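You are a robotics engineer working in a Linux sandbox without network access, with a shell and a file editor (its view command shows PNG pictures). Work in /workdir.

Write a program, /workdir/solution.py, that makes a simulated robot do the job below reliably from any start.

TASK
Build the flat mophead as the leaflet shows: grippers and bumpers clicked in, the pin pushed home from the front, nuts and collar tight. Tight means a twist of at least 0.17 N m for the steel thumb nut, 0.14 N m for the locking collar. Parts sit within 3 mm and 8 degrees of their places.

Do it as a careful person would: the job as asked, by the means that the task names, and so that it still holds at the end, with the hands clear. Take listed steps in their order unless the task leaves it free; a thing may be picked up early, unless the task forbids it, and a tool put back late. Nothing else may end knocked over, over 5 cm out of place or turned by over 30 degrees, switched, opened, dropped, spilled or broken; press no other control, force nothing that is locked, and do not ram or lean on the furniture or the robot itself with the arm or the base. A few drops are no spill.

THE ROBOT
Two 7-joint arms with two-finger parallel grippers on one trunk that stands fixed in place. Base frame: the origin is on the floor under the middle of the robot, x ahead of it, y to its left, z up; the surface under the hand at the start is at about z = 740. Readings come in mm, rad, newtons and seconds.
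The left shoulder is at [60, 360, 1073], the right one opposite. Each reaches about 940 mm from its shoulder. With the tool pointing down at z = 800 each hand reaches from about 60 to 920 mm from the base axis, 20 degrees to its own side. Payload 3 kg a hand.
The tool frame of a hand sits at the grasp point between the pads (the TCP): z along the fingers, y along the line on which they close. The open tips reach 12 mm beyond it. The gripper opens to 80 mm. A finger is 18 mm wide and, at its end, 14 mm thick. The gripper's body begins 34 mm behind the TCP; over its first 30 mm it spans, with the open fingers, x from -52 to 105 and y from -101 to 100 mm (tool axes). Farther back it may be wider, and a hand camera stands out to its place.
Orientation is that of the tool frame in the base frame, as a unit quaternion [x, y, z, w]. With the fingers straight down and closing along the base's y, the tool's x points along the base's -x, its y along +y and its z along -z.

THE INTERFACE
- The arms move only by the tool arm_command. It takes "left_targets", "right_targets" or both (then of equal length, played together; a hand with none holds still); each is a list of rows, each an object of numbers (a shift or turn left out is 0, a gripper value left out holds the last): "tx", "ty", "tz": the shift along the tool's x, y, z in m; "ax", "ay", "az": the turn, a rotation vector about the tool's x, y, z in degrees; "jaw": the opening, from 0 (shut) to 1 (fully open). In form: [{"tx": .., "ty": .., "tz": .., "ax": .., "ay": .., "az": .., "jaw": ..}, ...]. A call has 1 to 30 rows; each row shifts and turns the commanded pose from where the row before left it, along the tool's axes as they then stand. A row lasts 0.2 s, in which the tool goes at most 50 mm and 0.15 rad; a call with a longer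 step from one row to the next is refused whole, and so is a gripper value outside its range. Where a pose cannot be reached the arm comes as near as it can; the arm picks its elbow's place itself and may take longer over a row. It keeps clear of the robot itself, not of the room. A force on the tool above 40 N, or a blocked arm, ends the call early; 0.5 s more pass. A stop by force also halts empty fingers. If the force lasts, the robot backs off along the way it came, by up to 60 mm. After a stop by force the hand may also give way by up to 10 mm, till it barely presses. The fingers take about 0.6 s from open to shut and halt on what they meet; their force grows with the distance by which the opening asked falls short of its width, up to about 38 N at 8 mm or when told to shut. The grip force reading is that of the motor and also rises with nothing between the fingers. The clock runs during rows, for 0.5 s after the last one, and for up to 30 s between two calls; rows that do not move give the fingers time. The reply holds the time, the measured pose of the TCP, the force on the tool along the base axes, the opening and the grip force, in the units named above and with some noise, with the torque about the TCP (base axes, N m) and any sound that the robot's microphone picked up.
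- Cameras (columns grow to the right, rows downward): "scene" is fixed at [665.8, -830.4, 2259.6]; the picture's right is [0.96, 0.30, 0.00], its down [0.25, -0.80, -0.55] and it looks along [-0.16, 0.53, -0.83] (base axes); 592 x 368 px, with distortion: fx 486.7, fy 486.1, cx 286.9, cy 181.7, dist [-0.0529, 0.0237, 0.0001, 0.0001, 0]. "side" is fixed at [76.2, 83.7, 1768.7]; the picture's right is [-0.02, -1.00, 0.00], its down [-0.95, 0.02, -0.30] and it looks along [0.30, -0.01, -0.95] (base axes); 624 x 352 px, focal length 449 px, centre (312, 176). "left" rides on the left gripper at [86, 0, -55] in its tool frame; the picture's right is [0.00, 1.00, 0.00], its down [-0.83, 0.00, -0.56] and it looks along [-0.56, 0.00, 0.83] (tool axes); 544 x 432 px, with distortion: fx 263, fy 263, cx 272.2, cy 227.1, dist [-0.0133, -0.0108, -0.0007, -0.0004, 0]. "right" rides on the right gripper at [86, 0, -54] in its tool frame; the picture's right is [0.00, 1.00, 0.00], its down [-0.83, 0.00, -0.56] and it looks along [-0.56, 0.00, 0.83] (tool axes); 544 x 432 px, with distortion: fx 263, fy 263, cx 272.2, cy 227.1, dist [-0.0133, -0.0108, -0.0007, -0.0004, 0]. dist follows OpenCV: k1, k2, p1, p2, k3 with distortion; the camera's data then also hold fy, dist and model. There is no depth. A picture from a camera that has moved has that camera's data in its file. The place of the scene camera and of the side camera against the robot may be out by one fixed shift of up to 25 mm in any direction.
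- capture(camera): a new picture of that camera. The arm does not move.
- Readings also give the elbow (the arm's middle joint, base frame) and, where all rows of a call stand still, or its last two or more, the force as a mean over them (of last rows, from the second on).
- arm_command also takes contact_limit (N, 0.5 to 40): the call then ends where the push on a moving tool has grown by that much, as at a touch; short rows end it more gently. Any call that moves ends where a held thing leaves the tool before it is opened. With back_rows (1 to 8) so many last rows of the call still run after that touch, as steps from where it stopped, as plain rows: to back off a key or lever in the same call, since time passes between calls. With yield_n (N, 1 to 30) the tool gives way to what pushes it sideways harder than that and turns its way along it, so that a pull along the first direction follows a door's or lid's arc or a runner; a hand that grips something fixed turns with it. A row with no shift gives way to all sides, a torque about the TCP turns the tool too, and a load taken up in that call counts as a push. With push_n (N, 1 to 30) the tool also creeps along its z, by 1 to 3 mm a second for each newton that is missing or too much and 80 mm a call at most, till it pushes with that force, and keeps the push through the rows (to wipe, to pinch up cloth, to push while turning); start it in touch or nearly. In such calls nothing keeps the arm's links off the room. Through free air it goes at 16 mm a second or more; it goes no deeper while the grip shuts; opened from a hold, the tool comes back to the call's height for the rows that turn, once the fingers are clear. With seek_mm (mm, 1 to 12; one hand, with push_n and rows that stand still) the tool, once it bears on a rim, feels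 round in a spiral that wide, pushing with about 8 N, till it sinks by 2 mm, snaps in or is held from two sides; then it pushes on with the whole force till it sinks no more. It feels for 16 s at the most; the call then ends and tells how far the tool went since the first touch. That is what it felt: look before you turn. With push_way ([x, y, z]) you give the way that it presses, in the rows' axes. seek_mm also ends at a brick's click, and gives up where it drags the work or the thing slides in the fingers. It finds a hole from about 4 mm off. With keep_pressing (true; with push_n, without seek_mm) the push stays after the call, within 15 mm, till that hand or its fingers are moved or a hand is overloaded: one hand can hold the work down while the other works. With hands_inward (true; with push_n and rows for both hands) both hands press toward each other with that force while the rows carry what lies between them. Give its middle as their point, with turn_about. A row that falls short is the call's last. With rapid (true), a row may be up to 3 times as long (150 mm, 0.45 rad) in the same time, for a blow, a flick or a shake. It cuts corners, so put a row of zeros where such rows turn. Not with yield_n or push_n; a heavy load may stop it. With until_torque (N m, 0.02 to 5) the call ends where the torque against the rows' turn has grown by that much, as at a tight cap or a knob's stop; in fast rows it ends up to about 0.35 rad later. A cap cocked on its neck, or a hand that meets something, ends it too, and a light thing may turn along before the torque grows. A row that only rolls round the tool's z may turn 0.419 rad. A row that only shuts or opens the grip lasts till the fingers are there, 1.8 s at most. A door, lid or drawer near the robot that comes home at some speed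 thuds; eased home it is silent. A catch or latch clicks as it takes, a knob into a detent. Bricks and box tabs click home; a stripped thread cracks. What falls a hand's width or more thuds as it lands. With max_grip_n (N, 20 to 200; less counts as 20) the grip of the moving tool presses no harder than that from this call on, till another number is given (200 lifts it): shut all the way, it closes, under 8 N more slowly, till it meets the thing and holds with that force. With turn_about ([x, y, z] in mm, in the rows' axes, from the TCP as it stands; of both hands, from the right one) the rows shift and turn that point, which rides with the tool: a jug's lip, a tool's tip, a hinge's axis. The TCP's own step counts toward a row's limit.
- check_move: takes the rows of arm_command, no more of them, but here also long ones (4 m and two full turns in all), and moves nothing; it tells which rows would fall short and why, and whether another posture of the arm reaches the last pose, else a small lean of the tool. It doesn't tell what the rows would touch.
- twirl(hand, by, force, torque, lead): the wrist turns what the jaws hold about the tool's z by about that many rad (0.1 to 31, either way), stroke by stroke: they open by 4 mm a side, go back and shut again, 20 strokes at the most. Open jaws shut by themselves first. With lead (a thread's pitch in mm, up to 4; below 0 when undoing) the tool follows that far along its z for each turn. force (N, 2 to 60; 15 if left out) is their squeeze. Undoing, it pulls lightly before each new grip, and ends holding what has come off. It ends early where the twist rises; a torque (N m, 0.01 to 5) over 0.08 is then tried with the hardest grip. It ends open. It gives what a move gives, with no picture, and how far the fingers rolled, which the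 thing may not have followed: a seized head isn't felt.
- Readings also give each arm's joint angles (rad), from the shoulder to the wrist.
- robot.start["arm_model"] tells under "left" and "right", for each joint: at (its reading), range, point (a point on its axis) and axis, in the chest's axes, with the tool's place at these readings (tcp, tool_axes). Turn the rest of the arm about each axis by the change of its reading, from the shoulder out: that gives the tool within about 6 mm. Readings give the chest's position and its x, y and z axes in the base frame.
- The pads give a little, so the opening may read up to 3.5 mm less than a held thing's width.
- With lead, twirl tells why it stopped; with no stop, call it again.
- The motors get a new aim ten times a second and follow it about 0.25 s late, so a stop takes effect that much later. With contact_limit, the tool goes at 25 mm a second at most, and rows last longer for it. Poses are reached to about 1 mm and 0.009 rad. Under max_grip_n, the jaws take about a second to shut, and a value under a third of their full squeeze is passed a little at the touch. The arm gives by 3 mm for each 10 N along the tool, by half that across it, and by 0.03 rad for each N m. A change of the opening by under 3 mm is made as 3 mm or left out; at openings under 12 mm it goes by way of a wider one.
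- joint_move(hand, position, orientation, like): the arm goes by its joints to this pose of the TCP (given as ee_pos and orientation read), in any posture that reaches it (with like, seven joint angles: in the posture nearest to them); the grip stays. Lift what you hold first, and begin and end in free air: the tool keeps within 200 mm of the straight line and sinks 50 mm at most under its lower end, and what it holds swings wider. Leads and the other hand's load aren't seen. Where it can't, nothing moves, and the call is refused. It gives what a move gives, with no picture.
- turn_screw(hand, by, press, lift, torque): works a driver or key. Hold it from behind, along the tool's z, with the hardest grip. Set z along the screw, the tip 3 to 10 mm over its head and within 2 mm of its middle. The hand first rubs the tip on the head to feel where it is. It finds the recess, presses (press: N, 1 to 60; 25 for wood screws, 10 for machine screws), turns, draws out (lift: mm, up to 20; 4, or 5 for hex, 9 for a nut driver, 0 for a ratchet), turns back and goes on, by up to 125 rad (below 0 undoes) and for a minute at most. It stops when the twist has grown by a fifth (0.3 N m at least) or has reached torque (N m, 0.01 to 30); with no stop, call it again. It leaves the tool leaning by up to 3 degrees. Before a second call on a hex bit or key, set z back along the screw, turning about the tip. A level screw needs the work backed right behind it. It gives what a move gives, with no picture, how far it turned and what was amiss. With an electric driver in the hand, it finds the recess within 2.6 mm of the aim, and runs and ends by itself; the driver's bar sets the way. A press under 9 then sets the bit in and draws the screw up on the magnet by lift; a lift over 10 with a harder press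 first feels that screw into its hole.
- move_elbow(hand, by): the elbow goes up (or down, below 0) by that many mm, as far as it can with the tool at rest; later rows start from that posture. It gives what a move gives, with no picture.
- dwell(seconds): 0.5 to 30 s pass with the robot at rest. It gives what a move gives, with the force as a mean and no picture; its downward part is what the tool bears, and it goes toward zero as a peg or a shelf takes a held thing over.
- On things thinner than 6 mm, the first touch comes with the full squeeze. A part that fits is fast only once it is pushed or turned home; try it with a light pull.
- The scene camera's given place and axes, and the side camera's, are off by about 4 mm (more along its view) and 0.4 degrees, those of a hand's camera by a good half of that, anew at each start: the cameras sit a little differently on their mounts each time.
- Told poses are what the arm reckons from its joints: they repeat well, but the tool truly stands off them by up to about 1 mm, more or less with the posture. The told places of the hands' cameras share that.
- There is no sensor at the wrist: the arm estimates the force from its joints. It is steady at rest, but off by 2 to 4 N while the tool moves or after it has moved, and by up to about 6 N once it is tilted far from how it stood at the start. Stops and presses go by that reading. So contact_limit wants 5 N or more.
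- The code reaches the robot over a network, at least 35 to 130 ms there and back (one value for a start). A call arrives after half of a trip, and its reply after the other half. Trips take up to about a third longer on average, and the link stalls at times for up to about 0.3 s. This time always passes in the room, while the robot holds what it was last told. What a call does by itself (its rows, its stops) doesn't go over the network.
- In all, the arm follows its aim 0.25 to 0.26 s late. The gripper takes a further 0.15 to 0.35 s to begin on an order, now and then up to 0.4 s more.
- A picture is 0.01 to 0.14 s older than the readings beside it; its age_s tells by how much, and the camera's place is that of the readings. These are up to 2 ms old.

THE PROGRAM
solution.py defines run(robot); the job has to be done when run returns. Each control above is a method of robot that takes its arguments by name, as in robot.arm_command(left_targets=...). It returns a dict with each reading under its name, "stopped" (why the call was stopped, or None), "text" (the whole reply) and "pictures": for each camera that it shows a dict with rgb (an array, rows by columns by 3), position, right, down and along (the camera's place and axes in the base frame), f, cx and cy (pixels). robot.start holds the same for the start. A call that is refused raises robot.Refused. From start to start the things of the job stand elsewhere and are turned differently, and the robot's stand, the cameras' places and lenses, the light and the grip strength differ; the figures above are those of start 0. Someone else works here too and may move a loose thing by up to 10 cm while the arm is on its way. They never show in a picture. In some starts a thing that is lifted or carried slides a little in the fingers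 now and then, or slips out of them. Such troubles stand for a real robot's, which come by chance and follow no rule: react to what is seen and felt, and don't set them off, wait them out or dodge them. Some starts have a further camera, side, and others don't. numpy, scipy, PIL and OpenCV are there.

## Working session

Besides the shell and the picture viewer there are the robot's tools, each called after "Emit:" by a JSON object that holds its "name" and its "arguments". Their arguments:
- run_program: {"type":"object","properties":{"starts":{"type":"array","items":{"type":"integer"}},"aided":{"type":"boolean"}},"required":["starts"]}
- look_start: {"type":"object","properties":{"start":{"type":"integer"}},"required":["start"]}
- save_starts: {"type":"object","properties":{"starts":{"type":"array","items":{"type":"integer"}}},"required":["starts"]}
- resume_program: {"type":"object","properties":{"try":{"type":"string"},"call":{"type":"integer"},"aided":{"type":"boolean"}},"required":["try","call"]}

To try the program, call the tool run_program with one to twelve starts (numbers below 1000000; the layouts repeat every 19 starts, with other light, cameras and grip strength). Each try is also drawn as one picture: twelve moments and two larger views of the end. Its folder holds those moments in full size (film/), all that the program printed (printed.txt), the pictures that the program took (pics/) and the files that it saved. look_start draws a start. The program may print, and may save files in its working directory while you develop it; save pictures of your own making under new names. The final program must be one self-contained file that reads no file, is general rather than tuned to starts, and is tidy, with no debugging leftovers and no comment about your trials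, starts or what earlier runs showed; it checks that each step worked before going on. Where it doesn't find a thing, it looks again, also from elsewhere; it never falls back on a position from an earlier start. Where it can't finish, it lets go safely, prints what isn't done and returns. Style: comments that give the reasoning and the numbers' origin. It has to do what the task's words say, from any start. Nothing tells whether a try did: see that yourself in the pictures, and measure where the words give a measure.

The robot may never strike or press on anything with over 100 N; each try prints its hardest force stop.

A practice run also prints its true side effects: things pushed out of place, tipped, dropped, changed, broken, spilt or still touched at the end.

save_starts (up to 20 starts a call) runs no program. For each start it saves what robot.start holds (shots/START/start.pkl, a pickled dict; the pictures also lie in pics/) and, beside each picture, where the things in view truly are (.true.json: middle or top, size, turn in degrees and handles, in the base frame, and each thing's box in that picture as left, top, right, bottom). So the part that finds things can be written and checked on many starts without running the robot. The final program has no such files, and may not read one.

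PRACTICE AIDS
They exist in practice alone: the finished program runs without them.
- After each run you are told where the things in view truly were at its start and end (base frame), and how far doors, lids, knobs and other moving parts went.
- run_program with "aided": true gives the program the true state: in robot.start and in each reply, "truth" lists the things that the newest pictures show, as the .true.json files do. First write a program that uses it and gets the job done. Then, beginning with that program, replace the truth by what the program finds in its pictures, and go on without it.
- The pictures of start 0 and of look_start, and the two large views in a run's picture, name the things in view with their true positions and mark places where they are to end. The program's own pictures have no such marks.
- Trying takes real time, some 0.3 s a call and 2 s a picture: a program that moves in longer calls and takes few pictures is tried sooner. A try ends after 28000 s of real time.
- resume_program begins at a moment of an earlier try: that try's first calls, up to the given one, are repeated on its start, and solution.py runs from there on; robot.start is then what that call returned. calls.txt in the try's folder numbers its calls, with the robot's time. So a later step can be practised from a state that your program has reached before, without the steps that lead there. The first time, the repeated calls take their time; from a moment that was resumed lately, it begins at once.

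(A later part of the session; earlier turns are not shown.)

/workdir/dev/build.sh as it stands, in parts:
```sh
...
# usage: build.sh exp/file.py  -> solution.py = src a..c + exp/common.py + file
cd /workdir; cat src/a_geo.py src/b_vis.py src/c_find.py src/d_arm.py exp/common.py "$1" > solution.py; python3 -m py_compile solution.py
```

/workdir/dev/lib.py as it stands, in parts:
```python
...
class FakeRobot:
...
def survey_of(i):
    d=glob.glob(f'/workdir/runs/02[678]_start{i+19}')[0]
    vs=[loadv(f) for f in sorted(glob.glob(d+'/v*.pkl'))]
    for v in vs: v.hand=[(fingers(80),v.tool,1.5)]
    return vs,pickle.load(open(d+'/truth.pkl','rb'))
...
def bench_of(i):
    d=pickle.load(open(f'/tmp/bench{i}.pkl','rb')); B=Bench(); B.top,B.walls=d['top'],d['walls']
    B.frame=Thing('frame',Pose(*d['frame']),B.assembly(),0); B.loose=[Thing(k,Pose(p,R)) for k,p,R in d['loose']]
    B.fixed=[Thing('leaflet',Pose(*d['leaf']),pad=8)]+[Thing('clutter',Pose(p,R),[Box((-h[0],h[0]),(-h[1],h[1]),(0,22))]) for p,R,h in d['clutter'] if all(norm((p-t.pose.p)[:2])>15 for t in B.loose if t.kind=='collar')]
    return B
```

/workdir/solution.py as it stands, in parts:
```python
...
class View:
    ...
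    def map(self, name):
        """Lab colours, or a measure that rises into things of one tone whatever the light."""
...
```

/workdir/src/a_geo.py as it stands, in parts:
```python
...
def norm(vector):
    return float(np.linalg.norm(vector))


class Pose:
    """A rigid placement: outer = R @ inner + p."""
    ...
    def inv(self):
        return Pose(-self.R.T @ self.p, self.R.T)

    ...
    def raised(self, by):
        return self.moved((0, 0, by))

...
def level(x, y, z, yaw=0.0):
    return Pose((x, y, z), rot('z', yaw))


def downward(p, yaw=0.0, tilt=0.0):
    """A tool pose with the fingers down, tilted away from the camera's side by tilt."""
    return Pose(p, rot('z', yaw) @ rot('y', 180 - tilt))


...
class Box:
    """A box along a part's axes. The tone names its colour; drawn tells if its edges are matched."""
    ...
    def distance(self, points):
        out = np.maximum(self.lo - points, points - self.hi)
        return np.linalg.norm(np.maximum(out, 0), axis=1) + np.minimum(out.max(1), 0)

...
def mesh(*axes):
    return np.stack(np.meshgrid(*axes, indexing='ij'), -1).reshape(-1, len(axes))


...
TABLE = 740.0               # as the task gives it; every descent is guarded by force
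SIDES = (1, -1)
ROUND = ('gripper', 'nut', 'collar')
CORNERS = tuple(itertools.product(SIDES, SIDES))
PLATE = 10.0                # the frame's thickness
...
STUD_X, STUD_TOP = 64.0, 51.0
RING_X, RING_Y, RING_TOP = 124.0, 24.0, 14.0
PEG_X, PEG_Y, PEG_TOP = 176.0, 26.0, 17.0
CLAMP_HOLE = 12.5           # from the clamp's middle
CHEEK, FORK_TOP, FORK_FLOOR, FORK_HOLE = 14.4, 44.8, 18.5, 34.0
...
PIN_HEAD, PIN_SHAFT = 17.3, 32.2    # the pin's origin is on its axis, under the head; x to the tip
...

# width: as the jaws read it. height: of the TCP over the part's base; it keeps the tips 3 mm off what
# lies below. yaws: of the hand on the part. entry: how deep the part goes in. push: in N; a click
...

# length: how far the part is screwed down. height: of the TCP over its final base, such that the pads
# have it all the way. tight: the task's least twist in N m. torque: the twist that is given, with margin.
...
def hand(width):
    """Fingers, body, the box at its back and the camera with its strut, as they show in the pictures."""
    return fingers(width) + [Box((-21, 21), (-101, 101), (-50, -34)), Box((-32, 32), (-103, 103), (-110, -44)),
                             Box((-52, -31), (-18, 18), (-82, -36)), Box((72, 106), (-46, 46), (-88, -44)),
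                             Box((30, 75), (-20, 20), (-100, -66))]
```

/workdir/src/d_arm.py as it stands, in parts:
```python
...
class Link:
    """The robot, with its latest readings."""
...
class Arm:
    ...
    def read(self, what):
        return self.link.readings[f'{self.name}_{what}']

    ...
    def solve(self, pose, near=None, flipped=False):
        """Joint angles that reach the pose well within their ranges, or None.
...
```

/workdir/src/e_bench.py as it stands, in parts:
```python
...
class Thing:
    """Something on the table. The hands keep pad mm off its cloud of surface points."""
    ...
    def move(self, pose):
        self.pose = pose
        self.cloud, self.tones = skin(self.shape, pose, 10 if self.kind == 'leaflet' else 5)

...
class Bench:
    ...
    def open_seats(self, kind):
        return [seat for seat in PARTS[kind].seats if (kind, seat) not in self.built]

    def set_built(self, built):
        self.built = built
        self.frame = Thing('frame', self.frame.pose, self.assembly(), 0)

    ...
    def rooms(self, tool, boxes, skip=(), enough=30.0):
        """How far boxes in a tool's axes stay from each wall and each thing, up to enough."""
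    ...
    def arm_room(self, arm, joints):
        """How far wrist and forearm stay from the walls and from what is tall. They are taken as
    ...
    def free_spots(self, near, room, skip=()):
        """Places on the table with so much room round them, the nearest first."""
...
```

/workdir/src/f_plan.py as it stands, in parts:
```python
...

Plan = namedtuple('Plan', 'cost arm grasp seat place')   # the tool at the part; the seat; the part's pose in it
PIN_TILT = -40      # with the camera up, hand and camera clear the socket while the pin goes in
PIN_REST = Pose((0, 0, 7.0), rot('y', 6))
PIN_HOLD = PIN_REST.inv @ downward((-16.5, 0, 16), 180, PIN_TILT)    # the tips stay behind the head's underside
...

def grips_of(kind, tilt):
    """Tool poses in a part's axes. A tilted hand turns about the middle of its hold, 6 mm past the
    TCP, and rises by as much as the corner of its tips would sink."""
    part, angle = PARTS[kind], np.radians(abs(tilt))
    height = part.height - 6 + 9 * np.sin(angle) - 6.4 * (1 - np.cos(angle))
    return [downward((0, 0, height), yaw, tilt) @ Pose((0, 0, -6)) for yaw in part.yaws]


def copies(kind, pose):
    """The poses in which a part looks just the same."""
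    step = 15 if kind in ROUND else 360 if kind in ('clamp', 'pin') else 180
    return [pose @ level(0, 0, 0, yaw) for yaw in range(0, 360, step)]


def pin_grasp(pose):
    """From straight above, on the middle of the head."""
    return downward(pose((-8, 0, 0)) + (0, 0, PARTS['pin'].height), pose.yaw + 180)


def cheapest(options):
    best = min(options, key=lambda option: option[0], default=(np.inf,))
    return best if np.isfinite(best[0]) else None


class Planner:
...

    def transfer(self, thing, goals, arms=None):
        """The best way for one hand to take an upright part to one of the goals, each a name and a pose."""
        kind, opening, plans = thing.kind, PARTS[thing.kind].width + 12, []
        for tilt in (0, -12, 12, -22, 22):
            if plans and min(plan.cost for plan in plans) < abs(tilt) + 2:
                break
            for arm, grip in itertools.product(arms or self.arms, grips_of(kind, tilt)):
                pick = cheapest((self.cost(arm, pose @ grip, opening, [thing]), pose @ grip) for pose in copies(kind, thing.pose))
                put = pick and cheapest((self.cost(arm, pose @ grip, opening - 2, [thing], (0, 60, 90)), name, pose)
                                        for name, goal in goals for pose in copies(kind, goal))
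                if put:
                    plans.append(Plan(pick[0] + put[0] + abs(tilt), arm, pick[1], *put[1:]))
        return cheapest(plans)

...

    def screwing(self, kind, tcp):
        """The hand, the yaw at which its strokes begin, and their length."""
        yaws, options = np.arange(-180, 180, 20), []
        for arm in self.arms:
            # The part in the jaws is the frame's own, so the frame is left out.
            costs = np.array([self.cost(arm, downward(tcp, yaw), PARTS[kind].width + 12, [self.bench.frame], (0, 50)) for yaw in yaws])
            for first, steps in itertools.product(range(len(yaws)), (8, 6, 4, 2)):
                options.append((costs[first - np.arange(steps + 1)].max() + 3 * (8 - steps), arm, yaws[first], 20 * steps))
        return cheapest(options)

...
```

```bash
cd /workdir; grep -l "lifted" runs/*/printed.txt | head; f=$(grep -l "lifted" runs/*/printed.txt | head -1); cut -c1-200 $f | head -30; python3 - <<'EOF'
exec(open('/workdir/dev/lib.py').read())
for i in range(19):
    vs,T=survey_of(i); B=bench_of(i)
    L=[t for t in T if t['name']=='leaflet']
    if not L: continue
    t=L[0]; foot=level(*t['centre'],t['yaw'])((0,-t['size'][1]/2,0)); P=B.fixed[0].pose
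    print(i,t['size'],t['yaw'],(level(*foot[:2],740,t['yaw']).inv@P))
EOF
```

```text
runs/020_start11/printed.txt
pin (396.1, -45.7, 746.7; yaw -157.2, lean 5.2) 0.9428923726081848 95 [0.34 0.06 0.57 0.   0.95 0.21]
down: t646.9 (404.0, -42.9, 754.1; yaw 22.7, lean 0.2) F[-1.5  1.2  2.5] M[-0.1   0.03  0.11] w39.6 g0.0 
shut: t648.1 (404.0, -43.0, 754.1; yaw 22.7, lean 0.2) F[-1.5  1.1  2.5] M[-0.11  0.04  0.11] w13.5 g40.0 
pin (395.6, -46.1, 747.6; yaw -157.2, lean 5.2) 0.9080381393432617 81 [0.36 0.07 0.33 0.   0.48 0.21]
set: t655.2 (450.4, 300.5, 753.8; yaw -0.1, lean 0.3) F[-1.7 -1.1  1.9] M[ 0.19 -0.05  0.07] w13.5 g39.8 stopped in row 7 (left hand): the force on the tool changed by as much as was asked; the comman
pin (441.6, 300.7, 747.2; yaw 180.0, lean 5.2) (441.0, 300.7, 747.2; yaw 175.7, lean 5.3) 0.21732677519321442 23 [0.49 0.19 0.89 0.   1.41 0.61]
pin (440.4, 303.2, 747.1; yaw -177.8, lean 5.7) 0.385923832654953 36 [0.13 0.31 0.87 0.   1.29 0.83]
down: t663.2 (456.5, 303.2, 755.1; yaw 2.0, lean 40.0) F[-1.1 -1.3  2.7] M[-0.14  0.08  0.28] w39.6 g0.1 stopped in row 10 (left hand): the force on the tool changed by as much as was asked; the comma
shut: t665.5 (456.7, 303.5, 755.9; yaw 2.1, lean 39.9) F[-1.2 -1.2  2.4] M[-0.13  0.12  0.16] w13.5 g39.8 
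pin (441.0, 302.6, 747.4; yaw -176.7, lean 5.4) 0.46516069769859314 38 [0.39 0.16 0.88 0.   1.86 0.45] [ 6.11 -0.24 16.79] [-165.49    1.71  -69.05]
lifted [ 1.11  0.02  0.43  0.   -0.72  0.28] 0.580524206161499
flip: t670.3 (385.8, 8.0, 931.4; yaw 178.8, lean 45.2) F[-0.2  1.3  1. ] M[ 0.09  0.16 -0.14] w13.5 g39.7 
    dq [-0.1  -0.    0.1   0.    0.01 -0.   -0.01]
there [ 1.59  0.09  0.5   0.   -0.56  0.3 ] 0.46279293298721313
0 [420.0, 193.0, 265.0] -90.0 (2.5, 1.0, 0.0; yaw -0.0, lean 0.0)
1 [420.0, 193.0, 265.0] -92.0 (-2.3, 5.9, 0.0; yaw -1.0, lean 0.0)
2 [420.0, 193.0, 265.0] -89.0 (-0.7, 1.5, 0.0; yaw -1.0, lean 0.0)
3 [420.0, 193.0, 265.0] -89.0 (4.3, 1.9, 0.0; yaw 0.5, lean 0.0)
5 [420.0, 193.0, 265.0] -92.0 (-1.8, 3.4, 0.0; yaw 0.5, lean 0.0)
8 [420.0, 193.0, 265.0] -90.0 (-0.0, 5.0, 0.0; yaw -0.0, lean 0.0)
9 [420.0, 193.0, 265.0] -90.0 (2.0, 2.0, 0.0; yaw -0.0, lean 0.0)
10 [420.0, 193.0, 265.0] -87.0 (3.1, 2.2, 0.0; yaw -0.0, lean 0.0)
11 [420.0, 193.0, 265.0] -89.0 (3.3, -1.1, 0.0; yaw 0.5, lean 0.0)
12 [420.0, 193.0, 265.0] -87.0 (2.6, 2.2, 0.0; yaw -0.0, lean 0.0)
13 [420.0, 193.0, 265.0] -96.0 (-0.8, 3.4, 0.0; yaw -0.0, lean 0.0)
16 [420.0, 193.0, 265.0] -89.0 (0.9, 5.0, 0.0; yaw -1.0, lean 0.0)
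```

```bash
cd /workdir; python3 - <<'EOF'
s=open('src/a_geo.py').read()
a=s.index("# width: as the jaws read it."); b=s.index("# length: how far the part is screwed")
s=s[:a]+'''# height: of the TCP over the part's base (the pin's axis); it keeps the tips 2 to 3 mm off what lies below.
# entry: how deep the part goes in. push: in N; a click takes up to 22. seats: its places in the frame's axes.
# holds: the hand's yaw and place on the part, and the width that the jaws then read; the best comes first.
# The order of the parts is the leaflet's.
Part = namedtuple('Part', 'name height entry push seats holds')
PARTS = {
    'gripper': Part('cloth gripper', 18, 4, 28, [level(s * RING_X, t * RING_Y, PLATE) for s, t in CORNERS], [(0, 0, 0, 27.5)]),
    'bumper': Part('bumper', 15, 7, 30, [level(s * PEG_X, 0, PLATE) for s in SIDES],
                   [(90, 0, y, 27.4) for y in (0, 16, -16, 36, -36)]),
    'fork': Part('fork', 39, 14, 8, [level(0, 0, PLATE)], [(0, 0, 0, 28.7), (90, 0, 11, 27.5), (90, 0, -11, 27.5)]),
    'clamp': Part('clamp', 15, 33.5, 8, [level(s * (STUD_X - CLAMP_HOLE), 0, 17.5, 90 - 90 * s) for s in SIDES],
                  [(yaw, x, 0, 28.5) for x in (0, 14, -14) for yaw in (0, 180)] + [(yaw, 0, 0, 52.4) for yaw in (90, 270)]),
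    'nut': Part('thumb nut', 15.5, 6.6, 6, [level(s * STUD_X, 0, 34.5) for s in SIDES], [(0, 0, 0, 23.8)]),
    'socket': Part('socket', 72, 26.5, 8, [level(0, 0, PLATE + FORK_FLOOR)], [(yaw, 0, 0, 31.7) for yaw in range(0, 180, 30)]),
    'pin': Part('pin', 6.7, PIN_SHAFT, 20, [level(0, -CHEEK, PLATE + FORK_HOLE, 90)], [(180, 0, 0, 13.5), (0, 0, 0, 13.5)]),
    'collar': Part('collar', 19, 9.5, 6, [level(0, 0, 106)], [(0, 0, 0, 38.9)]),
}

'''+s[b:]
open('src/a_geo.py','w').write(s)

s=open('src/f_plan.py').read()
a=s.index("Plan = namedtuple"); b=s.index("PIN_TILT")
s=s[:a]+'''# grasp: the tool at the part. width: the part's, between the jaws. place: where the part is to go.
Plan = namedtuple('Plan', 'cost thing arm grasp width seat place')
'''+s[b:]
a=s.index("def grips_of"); b=s.index("def copies")
s=s[:a]+'''def grip_of(thing, hold, tilt):
    """The tool's pose in a part's axes. A tilted hand turns about the middle of its hold, 6 mm past
    the TCP, and rises by as much as the corner of its tips would sink."""
    (yaw, x, y, _), angle = hold, np.radians(abs(tilt))
    height = PARTS[thing.kind].height - 6 + 9 * np.sin(angle) - 6.4 * (1 - np.cos(angle))
    grip = downward((x, y, height), yaw, tilt) @ Pose((0, 0, -6))
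    # The pin is taken by the middle of its head, however it dips.
    return thing.pose.inv @ level(*thing.pose((-8, 0, 0)), thing.pose.yaw) @ grip if thing.kind == 'pin' else grip


def at_rest(kind, spot, yaw):
    return level(*spot, TABLE, yaw) @ (PIN_REST if kind == 'pin' else Pose())


'''+s[b:]
a=s.index("def pin_grasp"); b=s.index("def cheapest")
s=s[:a]+s[b:]
a=s.index("    def transfer"); b=s.index("    def screwing")
s=s[:a]+'''    def pickings(self, thing, arms, holds, tilts):
        """The ways to take a part, the plainest first: each with its price, the hand, the grip and the width."""
        ways = [(abs(tilt) + 0.5 * norm(hold[1:3]) + 4 * (hold[3] != holds[0][3]), arm, grip_of(thing, hold, tilt), hold[3])
                for tilt in tilts for hold in holds for arm in arms]
        return sorted(ways, key=lambda way: way[0])

    def transfer(self, thing, goals, holds, tilts=(0, -12, 12, -22, 22), arms=None):
        """The best way for one hand to take a part to one of the goals, each a seat (or None) and a pose."""
        # The pin's rest is made for the fingers to pass beside the pin.
        skip = [thing] + [other for other in self.bench.fixed[1:]
                          if thing.kind == 'pin' and norm((other.pose.p - thing.pose.p)[:2]) < 45]
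        best = None
        for price, arm, grip, width in self.pickings(thing, arms or self.arms, holds, tilts):
            if best and best.cost < price + 3:
                break
            pick = cheapest((self.cost(arm, pose @ grip, width + 12, skip), pose @ grip) for pose in copies(thing.kind, thing.pose))
            put = pick and cheapest((self.cost(arm, pose @ grip, width + 10, [thing], (0, 60, 90)), seat, pose)
                                    for seat, goal in goals for pose in copies(thing.kind, goal))
            if put and not (best and best.cost < price + pick[0] + put[0]):
                best = Plan(price + pick[0] + put[0], thing, arm, pick[1], width, *put[1:])
        return best

    def mounting(self, thing):
        if thing.kind == 'pin':
            return self.pinning(thing)
        # A part is pushed home, so it is held near its middle.
        return self.transfer(thing, [(seat, self.bench.frame.pose @ seat) for seat in self.bench.open_seats(thing.kind)],
                             [hold for hold in PARTS[thing.kind].holds if norm(hold[1:3]) < 20])

    def pinning(self, thing):
        """The pin lies too low to be taken at the slant at which it goes in, unless there is room
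        round it. So it is first laid at a free spot; this plans for that, by a hand that can go on."""
        plans = []
        for arm in self.arms:
            home, ahead = (self.bench.frame.pose @ PARTS['pin'].seats[0] @ Pose((-gap, 0, 0)) @ PIN_HOLD for gap in (0, 60))
            cost = self.cost(arm, ahead, 14, [thing], (0, 50), True)
            if np.isfinite(cost) and arm.solve(home, flipped=True) is not None:
                places = (at_rest('pin', spot, yaw) for spot in self.bench.free_spots(thing.pose.p, 48, [thing])[:90:2]
                          for yaw in (180, 135, 225))
                roomy = (place for place in places if self.cost(arm, place @ PIN_HOLD, 24, [thing]) < 6)
                plan = self.transfer(thing, [(None, place) for place in itertools.islice(roomy, 5)],
                                     PARTS['pin'].holds[:1], (0, -12, 12, -22, -35), [arm])
                plans += [plan._replace(cost=plan.cost + cost)] if plan else []
        return cheapest(plans)

    def relay(self, thing, away=None):
        """A way to lay a part at a free spot, from where it can be mounted, and far from the point away."""
        spots = self.bench.free_spots(thing.pose.p, 62, [thing])
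        spots = [spot for spot in spots if away is None or norm(spot - away[:2]) > 160]
        places = (at_rest(thing.kind, spot, yaw) for spot in spots[:90:3] for yaw in (0, 90, 180, 270)[:1 if thing.kind in ROUND else 4])

        def handy(place):
            there = Thing(thing.kind, place)
            return any(self.cost(arm, pose @ grip_of(there, PARTS[thing.kind].holds[0], 0), 45, [thing]) < 4
                       for pose in copies(thing.kind, place)[:12] for arm in self.arms)

        goals = [(None, place) for place in itertools.islice(filter(handy, places), 8)]
        return self.transfer(thing, goals, PARTS[thing.kind].holds, (0, -12, 12, -22, 22, -35))

    def clearing(self, thing):
        """For a part that can't be mounted from where it lies: a way to move it, or else a neighbour."""
        near = sorted(self.bench.loose, key=lambda other: norm(other.pose.p - thing.pose.p) - 60 * (other.kind == 'socket'))
        others = [other for other in near if other is not thing and not other.tipped][:2]
        return self.relay(thing) or next(filter(None, (self.relay(other, thing.pose.p) for other in others)), None)

'''+s[b:]
s=s.replace("PARTS[kind].width + 12","PARTS[kind].holds[0][3] + 12")
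open('src/f_plan.py','w').write(s)
EOF
cat > dev/w2.py <<'EOF'
exec(open('/workdir/dev/lib.py').read())
import time
def tilt_of(P): return round(np.degrees(np.arcsin(-P.R[2,0])))
def tell(p):
    off=norm((p.thing.pose.inv@p.grasp)((0,0,6))[:2])
    return f'{p.thing.kind[:2]}{p.arm.name[0].upper()}{p.cost:.0f}'+(f'/t{tilt_of(p.grasp)}' if tilt_of(p.grasp) else '')+(f'/o{off:.0f}' if off>9 else '')+('/w' if p.width>50 else '')
for i in eval(sys.argv[1]):
    B=bench_of(i); link=Link(FakeRobot(i)); arms=[Arm(link,n) for n in('left','right')]; P=Planner(B,arms); t0=time.time(); out=[]
    for kind,part in PARTS.items():
        for _ in part.seats:
            things=[t for t in B.loose if t.kind==kind]
            if things[0].tipped: out.append('TIPPED'); B.loose.remove(things[0]); B.set_built(B.built+[(kind,part.seats[0])]); continue
            for _ in range(3):
                p=cheapest(filter(None,map(P.mounting,things)))
                if p: break
                r=P.clearing(things[0])
                if not r: break
                out.append('RELAY:'+tell(r)+f'->{r.place.p[0]:.0f},{r.place.p[1]:.0f}'); r.thing.move(r.place)
            if not p: out.append(f'{kind}:NONE'); B.loose.remove(things[0]); B.set_built(B.built+[(kind,B.open_seats(kind)[0])]); continue
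            out.append(tell(p))
            B.loose.remove(p.thing); B.set_built(B.built+[(kind,p.seat or part.seats[0])])
    print(i,round(time.time()-t0),' '.join(out),flush=True)
EOF
export OMP_NUM_THREADS=1 OPENBLAS_NUM_THREADS=1; python3 dev/w2.py "range(0,10)" > /tmp/a.txt 2>&1 & python3 dev/w2.py "range(10,19)" > /tmp/b.txt 2>&1; wait; cat /tmp/a.txt /tmp/b.txt | sed 's/np.float64//g'
```

```text
0 18 grL7 grL14 grL18 grL38/t-22 buL8 buR8 foR4 clL32/t-12/o14 clL34/t-22 nuR5 nuR20/t12 soL3 piL7 coL1
1 9 grL5 grL5 grL8 grL13 buR8 buL23 foL11/o11 clR3 clL22/t-12/o14 nuR6 nuR13 soL2 piR2 coR1
2 8 grL5 grL5 grL8 grL10 buL8 buR8 foL0 clL2 clR4 nuR5 nuR13 soR1 piL4 coL2
3 10 grL5 grL5 grL13 grL17 buR8 buL44/t-12/o16 foL1 clL3 clR7 nuR5 nuR15 soR3 piR4 coL2
4 10 grL5 grL5 grL8 grL8 buL8 buR37/t12/o16 foL0 clL3 clR10/o14 nuR5 nuR9 soR1 piR2 coR1
5 10 grL5 grL5 grL7 grL7 buR16/o16 buL26 foL1 clL1 clR2 nuR5 nuR8 soR1 piL13/t-12 coL1
6 9 grL5 grL5 grL5 grL6 buR8 buL8 foL0 clL2 clL5 nuR6 nuR23/t12 soR3 piL21 coL15/t12
7 12 grL5 grL5 grL7 grL7 buL25 RELAY:buR28/o36->812,-235 buR8 foL0 clL2 clR25/o14 nuR5 nuR7 soR2 piR2 coR1
8 8 grL5 grL5 grL7 grL7 buR8 buL10 foL11/o11 clL1 clL2 nuR5 nuR7 soR1 piL18 coL1
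9 9 grL5 grL6 grL10 grL13 buL8 buR8 foL11/o11 clL3 clR62/t-22/o14 nuR5 nuR8 soR1 piL1 coL3
10 14 grL5 grL5 grL7 grL7 buR8 buL8 foL11/o11 clR1 clL9/o14 nuR5 nuR7 soL0 RELAY:coL2->712,18 RELAY:coL0->738,142 RELAY:coL0->712,192 pin:NONE coL0
11 14 grL6 grL8 grR9 grL19 buR8 buL10 foL0 clL3 clR8 nuR5 nuR13 soL1 piR22 coL3
12 13 grL5 grL6 grR9 grL16 buL8 buR16/o16 foL1 clL3 clR5 nuR6 nuL9 soL2 piL5 coL3
13 15 grL5 grL5 grL8 grL8 buL8 buR18/o16 foL0 clR1 clL1 nuR5 nuR11 soR0 RELAY:coR0->738,-232 RELAY:coR0->712,-358 RELAY:coR0->712,-358 pin:NONE coR0
14 15 grL5 grL5 grL7 grL7 buR16/o16 buL18/o16 foL1 clR1 RELAY:clL5/w->762,292 clL3 nuR5 nuR41/t12 TIPPED piL2 coR15/t12
15 9 grL5 grL5 grL6 grL6 buL8 buR11 foL1 clL2 clR5 nuR5 nuR10 soR4 piL1 coR2
16 8 grL5 grL5 grL6 grL6 buL8 buR12 foL11/o11 clL1 clR3 nuR6 nuR8 soR2 piL1 coR8
17 10 grL5 grL5 grL8 grL8 buR8 buL11 foL11/o11 clL3 clR74/t-22/o14 nuR5 nuR7 soR0 piR1 coR1
18 10 grL5 grL5 grL8 grL9 buL8 buR8 foL0 clL9/o14 clR32/t-22/o14 nuR5 nuR7 soR1 piR16/t12 coR12
```

```bash
cd /workdir; cat > dev/w3.py <<'EOF'
exec(open('/workdir/dev/lib.py').read())
for i,kind,upto in eval(sys.argv[1]):
    B=bench_of(i); link=Link(FakeRobot(i)); arms=[Arm(link,n) for n in('left','right')]; P=Planner(B,arms)
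    order=list(PARTS)
    B.loose=[t for t in B.loose if order.index(t.kind)>=order.index(upto)]
    B.set_built([(k,s) for k in order[:order.index(upto)] for s in PARTS[k].seats])
    for t in [t for t in B.loose if t.kind==kind]:
        print('==',i,kind,t.pose,'frame',B.frame.pose,[x.pose for x in B.fixed[1:]])
        names=['wall']*len(B.walls)+[x.kind for x in B.things]+['-']
        tools=[(tilt,t.pose@grip_of(t,h,tilt)) for tilt in (0,-22,22,-35) for h in PARTS[kind].holds]
        for tilt,tool in tools:
            r=np.minimum.reduce([B.rooms(tool.raised(l),hand(25),[t]) for l in (0,25,50)])
            s=f'  tilt {tilt} yaw {tool.yaw:.0f} '+' '.join(f'{n}:{x:.0f}' for n,x in zip(names,r) if x<8)
            for a in arms:
                qs=[a.solve(tool.raised(l)) for l in (0,50,115)]
                s+=f' | {a.name[0]} '+','.join('x' if q is None else f'{B.arm_room(a,q):.0f}' for q in qs)
            print(s)
EOF
python3 dev/w3.py "[(10,'pin','pin'),(13,'pin','pin'),(10,'pin','gripper'),(13,'pin','gripper')]"
```

```text
== 10 pin (474.9, 9.6, 748.6; yaw -82.6, lean 18.2) frame (583.2, 37.0, 740.0; yaw -90.0, lean 0.0) [(618.8, -276.2, 740.0; yaw 90.0, lean 0.0), (488.9, 43.4, 740.0; yaw 18.4, lean 0.0)]
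  tilt 0 yaw 97 frame:-8 clutter:-6 | l x,x,x | r 42,66,114
  tilt 0 yaw -83 frame:-8 clutter:-6 | l 42,66,114 | r x,x,x
  tilt -22 yaw 97 frame:-8 clutter:-7 | l 49,69,114 | r 49,69,114
  tilt -22 yaw -83 frame:-7 clutter:-5 | l 54,73,117 | r 54,73,117
  tilt 22 yaw 97 frame:-7 clutter:-5 | l 54,73,x | r 54,73,117
  tilt 22 yaw -83 frame:-8 clutter:-7 | l 49,69,114 | r x,x,x
  tilt -35 yaw 97 frame:-5 clutter:-7 | l 61,73,112 | r 61,73,112
  tilt -35 yaw -83 frame:-7 clutter:-5 | l 67,80,117 | r 67,80,117
== 13 pin (503.6, -51.3, 748.2; yaw 86.8, lean 1.7) frame (598.5, -12.6, 740.0; yaw -93.8, lean 0.0) [(618.8, -276.2, 740.0; yaw 90.0, lean 0.0), (491.2, 12.5, 740.0; yaw 90.0, lean 0.0)]
  tilt 0 yaw -93 frame:-2 | l 36,60,109 | r x,x,x
  tilt 0 yaw 87 frame:-2 | l x,x,x | r 36,60,109
  tilt -22 yaw -93 frame:-3 | l 67,84,124 | r 67,84,124
  tilt -22 yaw 87 frame:-20 clutter:5 | l 21,45,95 | r 21,45,95
  tilt 22 yaw -93 frame:-20 clutter:3 | l 21,45,95 | r x,x,x
  tilt 22 yaw 87 frame:-3 | l x,x,x | r 67,84,124
  tilt -35 yaw -93 frame:-3 | l 88,98,130 | r 88,98,130
  tilt -35 yaw 87 frame:-26 clutter:-7 | l 23,40,86 | r 23,40,86
== 10 pin (474.9, 9.6, 748.6; yaw -82.6, lean 18.2) frame (583.2, 37.0, 740.0; yaw -90.0, lean 0.0) [(618.8, -276.2, 740.0; yaw 90.0, lean 0.0), (488.9, 43.4, 740.0; yaw 18.4, lean 0.0)]
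  tilt 0 yaw 97 clutter:-6 | l x,x,x | r 168,186,221
  tilt 0 yaw -83 clutter:-6 | l 168,186,205 | r x,x,x
  tilt -22 yaw 97 clutter:-7 | l 172,188,200 | r 172,188,221
  tilt -22 yaw -83 frame:5 clutter:-5 | l 172,188,222 | r 172,188,221
  tilt 22 yaw 97 frame:5 clamp:2 clutter:-5 | l 172,188,x | r 172,188,221
  tilt 22 yaw -83 clutter:-7 | l 172,188,200 | r x,x,x
  tilt -35 yaw 97 clutter:-7 | l 177,190,196 | r 177,190,220
  tilt -35 yaw -83 frame:-3 clutter:-5 | l 177,190,220 | r 177,190,220
== 13 pin (503.6, -51.3, 748.2; yaw 86.8, lean 1.7) frame (598.5, -12.6, 740.0; yaw -93.8, lean 0.0) [(618.8, -276.2, 740.0; yaw 90.0, lean 0.0), (491.2, 12.5, 740.0; yaw 90.0, lean 0.0)]
  tilt 0 yaw -93 frame:-2 | l 189,205,237 | r x,x,x
  tilt 0 yaw 87 frame:-2 | l x,x,x | r 125,163,217
  tilt -22 yaw -93 frame:-2 | l 136,154,190 | r 136,154,186
  tilt -22 yaw 87 frame:7 clutter:5 | l 228,251,231 | r 211,242,277
  tilt 22 yaw -93 frame:7 clutter:3 | l 228,251,231 | r x,x,x
  tilt 22 yaw 87 frame:-2 | l x,x,x | r 136,154,186
  tilt -35 yaw -93 frame:-0 nut:1 | l 92,122,160 | r 92,122,160
  tilt -35 yaw 87 clutter:-7 | l 256,253,227 | r 258,274,296
```

```bash
cd /workdir; cat > dev/w4.py <<'EOF'
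exec(open('/workdir/dev/lib.py').read())
frame=level(550,0,740,-90)
def cloud(boxes): return np.vstack([mesh(*[np.linspace(l,h,max(2,int((h-l)/6))) for l,h in zip(b.lo,b.hi)]) for b in boxes])
wrist=[Box((-45,45),(-45,45),(-220,-110))]
ins=np.vstack([(frame@PARTS['pin'].seats[0]@Pose((-g,0,0))@PIN_HOLD)(cloud(hand(14)+wrist)) for g in (0,30,60)])
B=Bench(); B.frame=Thing('frame',frame); B.set_built([(k,s) for k in list(PARTS)[:6] for s in PARTS[k].seats])
for tilt in (0,-15,15):
  for u,v in ((128,24),(124,-24)):
    out=[]
    for yaw in range(0,360,15):
        T=downward(frame((u,v,37)),yaw,tilt); p=T.inv(ins)
        out.append(f'{yaw}:{min(b.distance(p).min() for b in hand(0)+wrist):.0f}/{B.rooms(T,hand(0)[6:]).min():.0f}')
    print(tilt,u,v,' '.join(o for o in out if float(o.split(':')[1].split('/')[0])>-12))
EOF
python3 dev/w4.py
```

```text
0 128 24 90:-7/24 105:9/25 120:22/25 135:16/25 150:17/28 165:10/13 180:-1/9 270:-7/6 285:-5/8
0 124 -24 90:-11/23 105:-9/26 120:-10/24 135:-10/20 150:-10/4
-15 128 24 0:-11/11 15:-4/11 105:-10/9 120:-1/9 135:-4/10 150:0/14 165:-2/0 180:-7/9 270:-2/22 285:0/23 300:-7/16 315:-11/17 330:-10/30 345:-10/28
-15 124 -24 
15 128 24 90:6/30 105:24/30 120:30/30 135:27/30 150:30/30 165:30/28 180:13/11 195:-4/11 285:-11/-2
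15 124 -24 90:-1/30 105:-7/30 120:-9/30 135:-8/27 150:-8/15 165:-5/7
```

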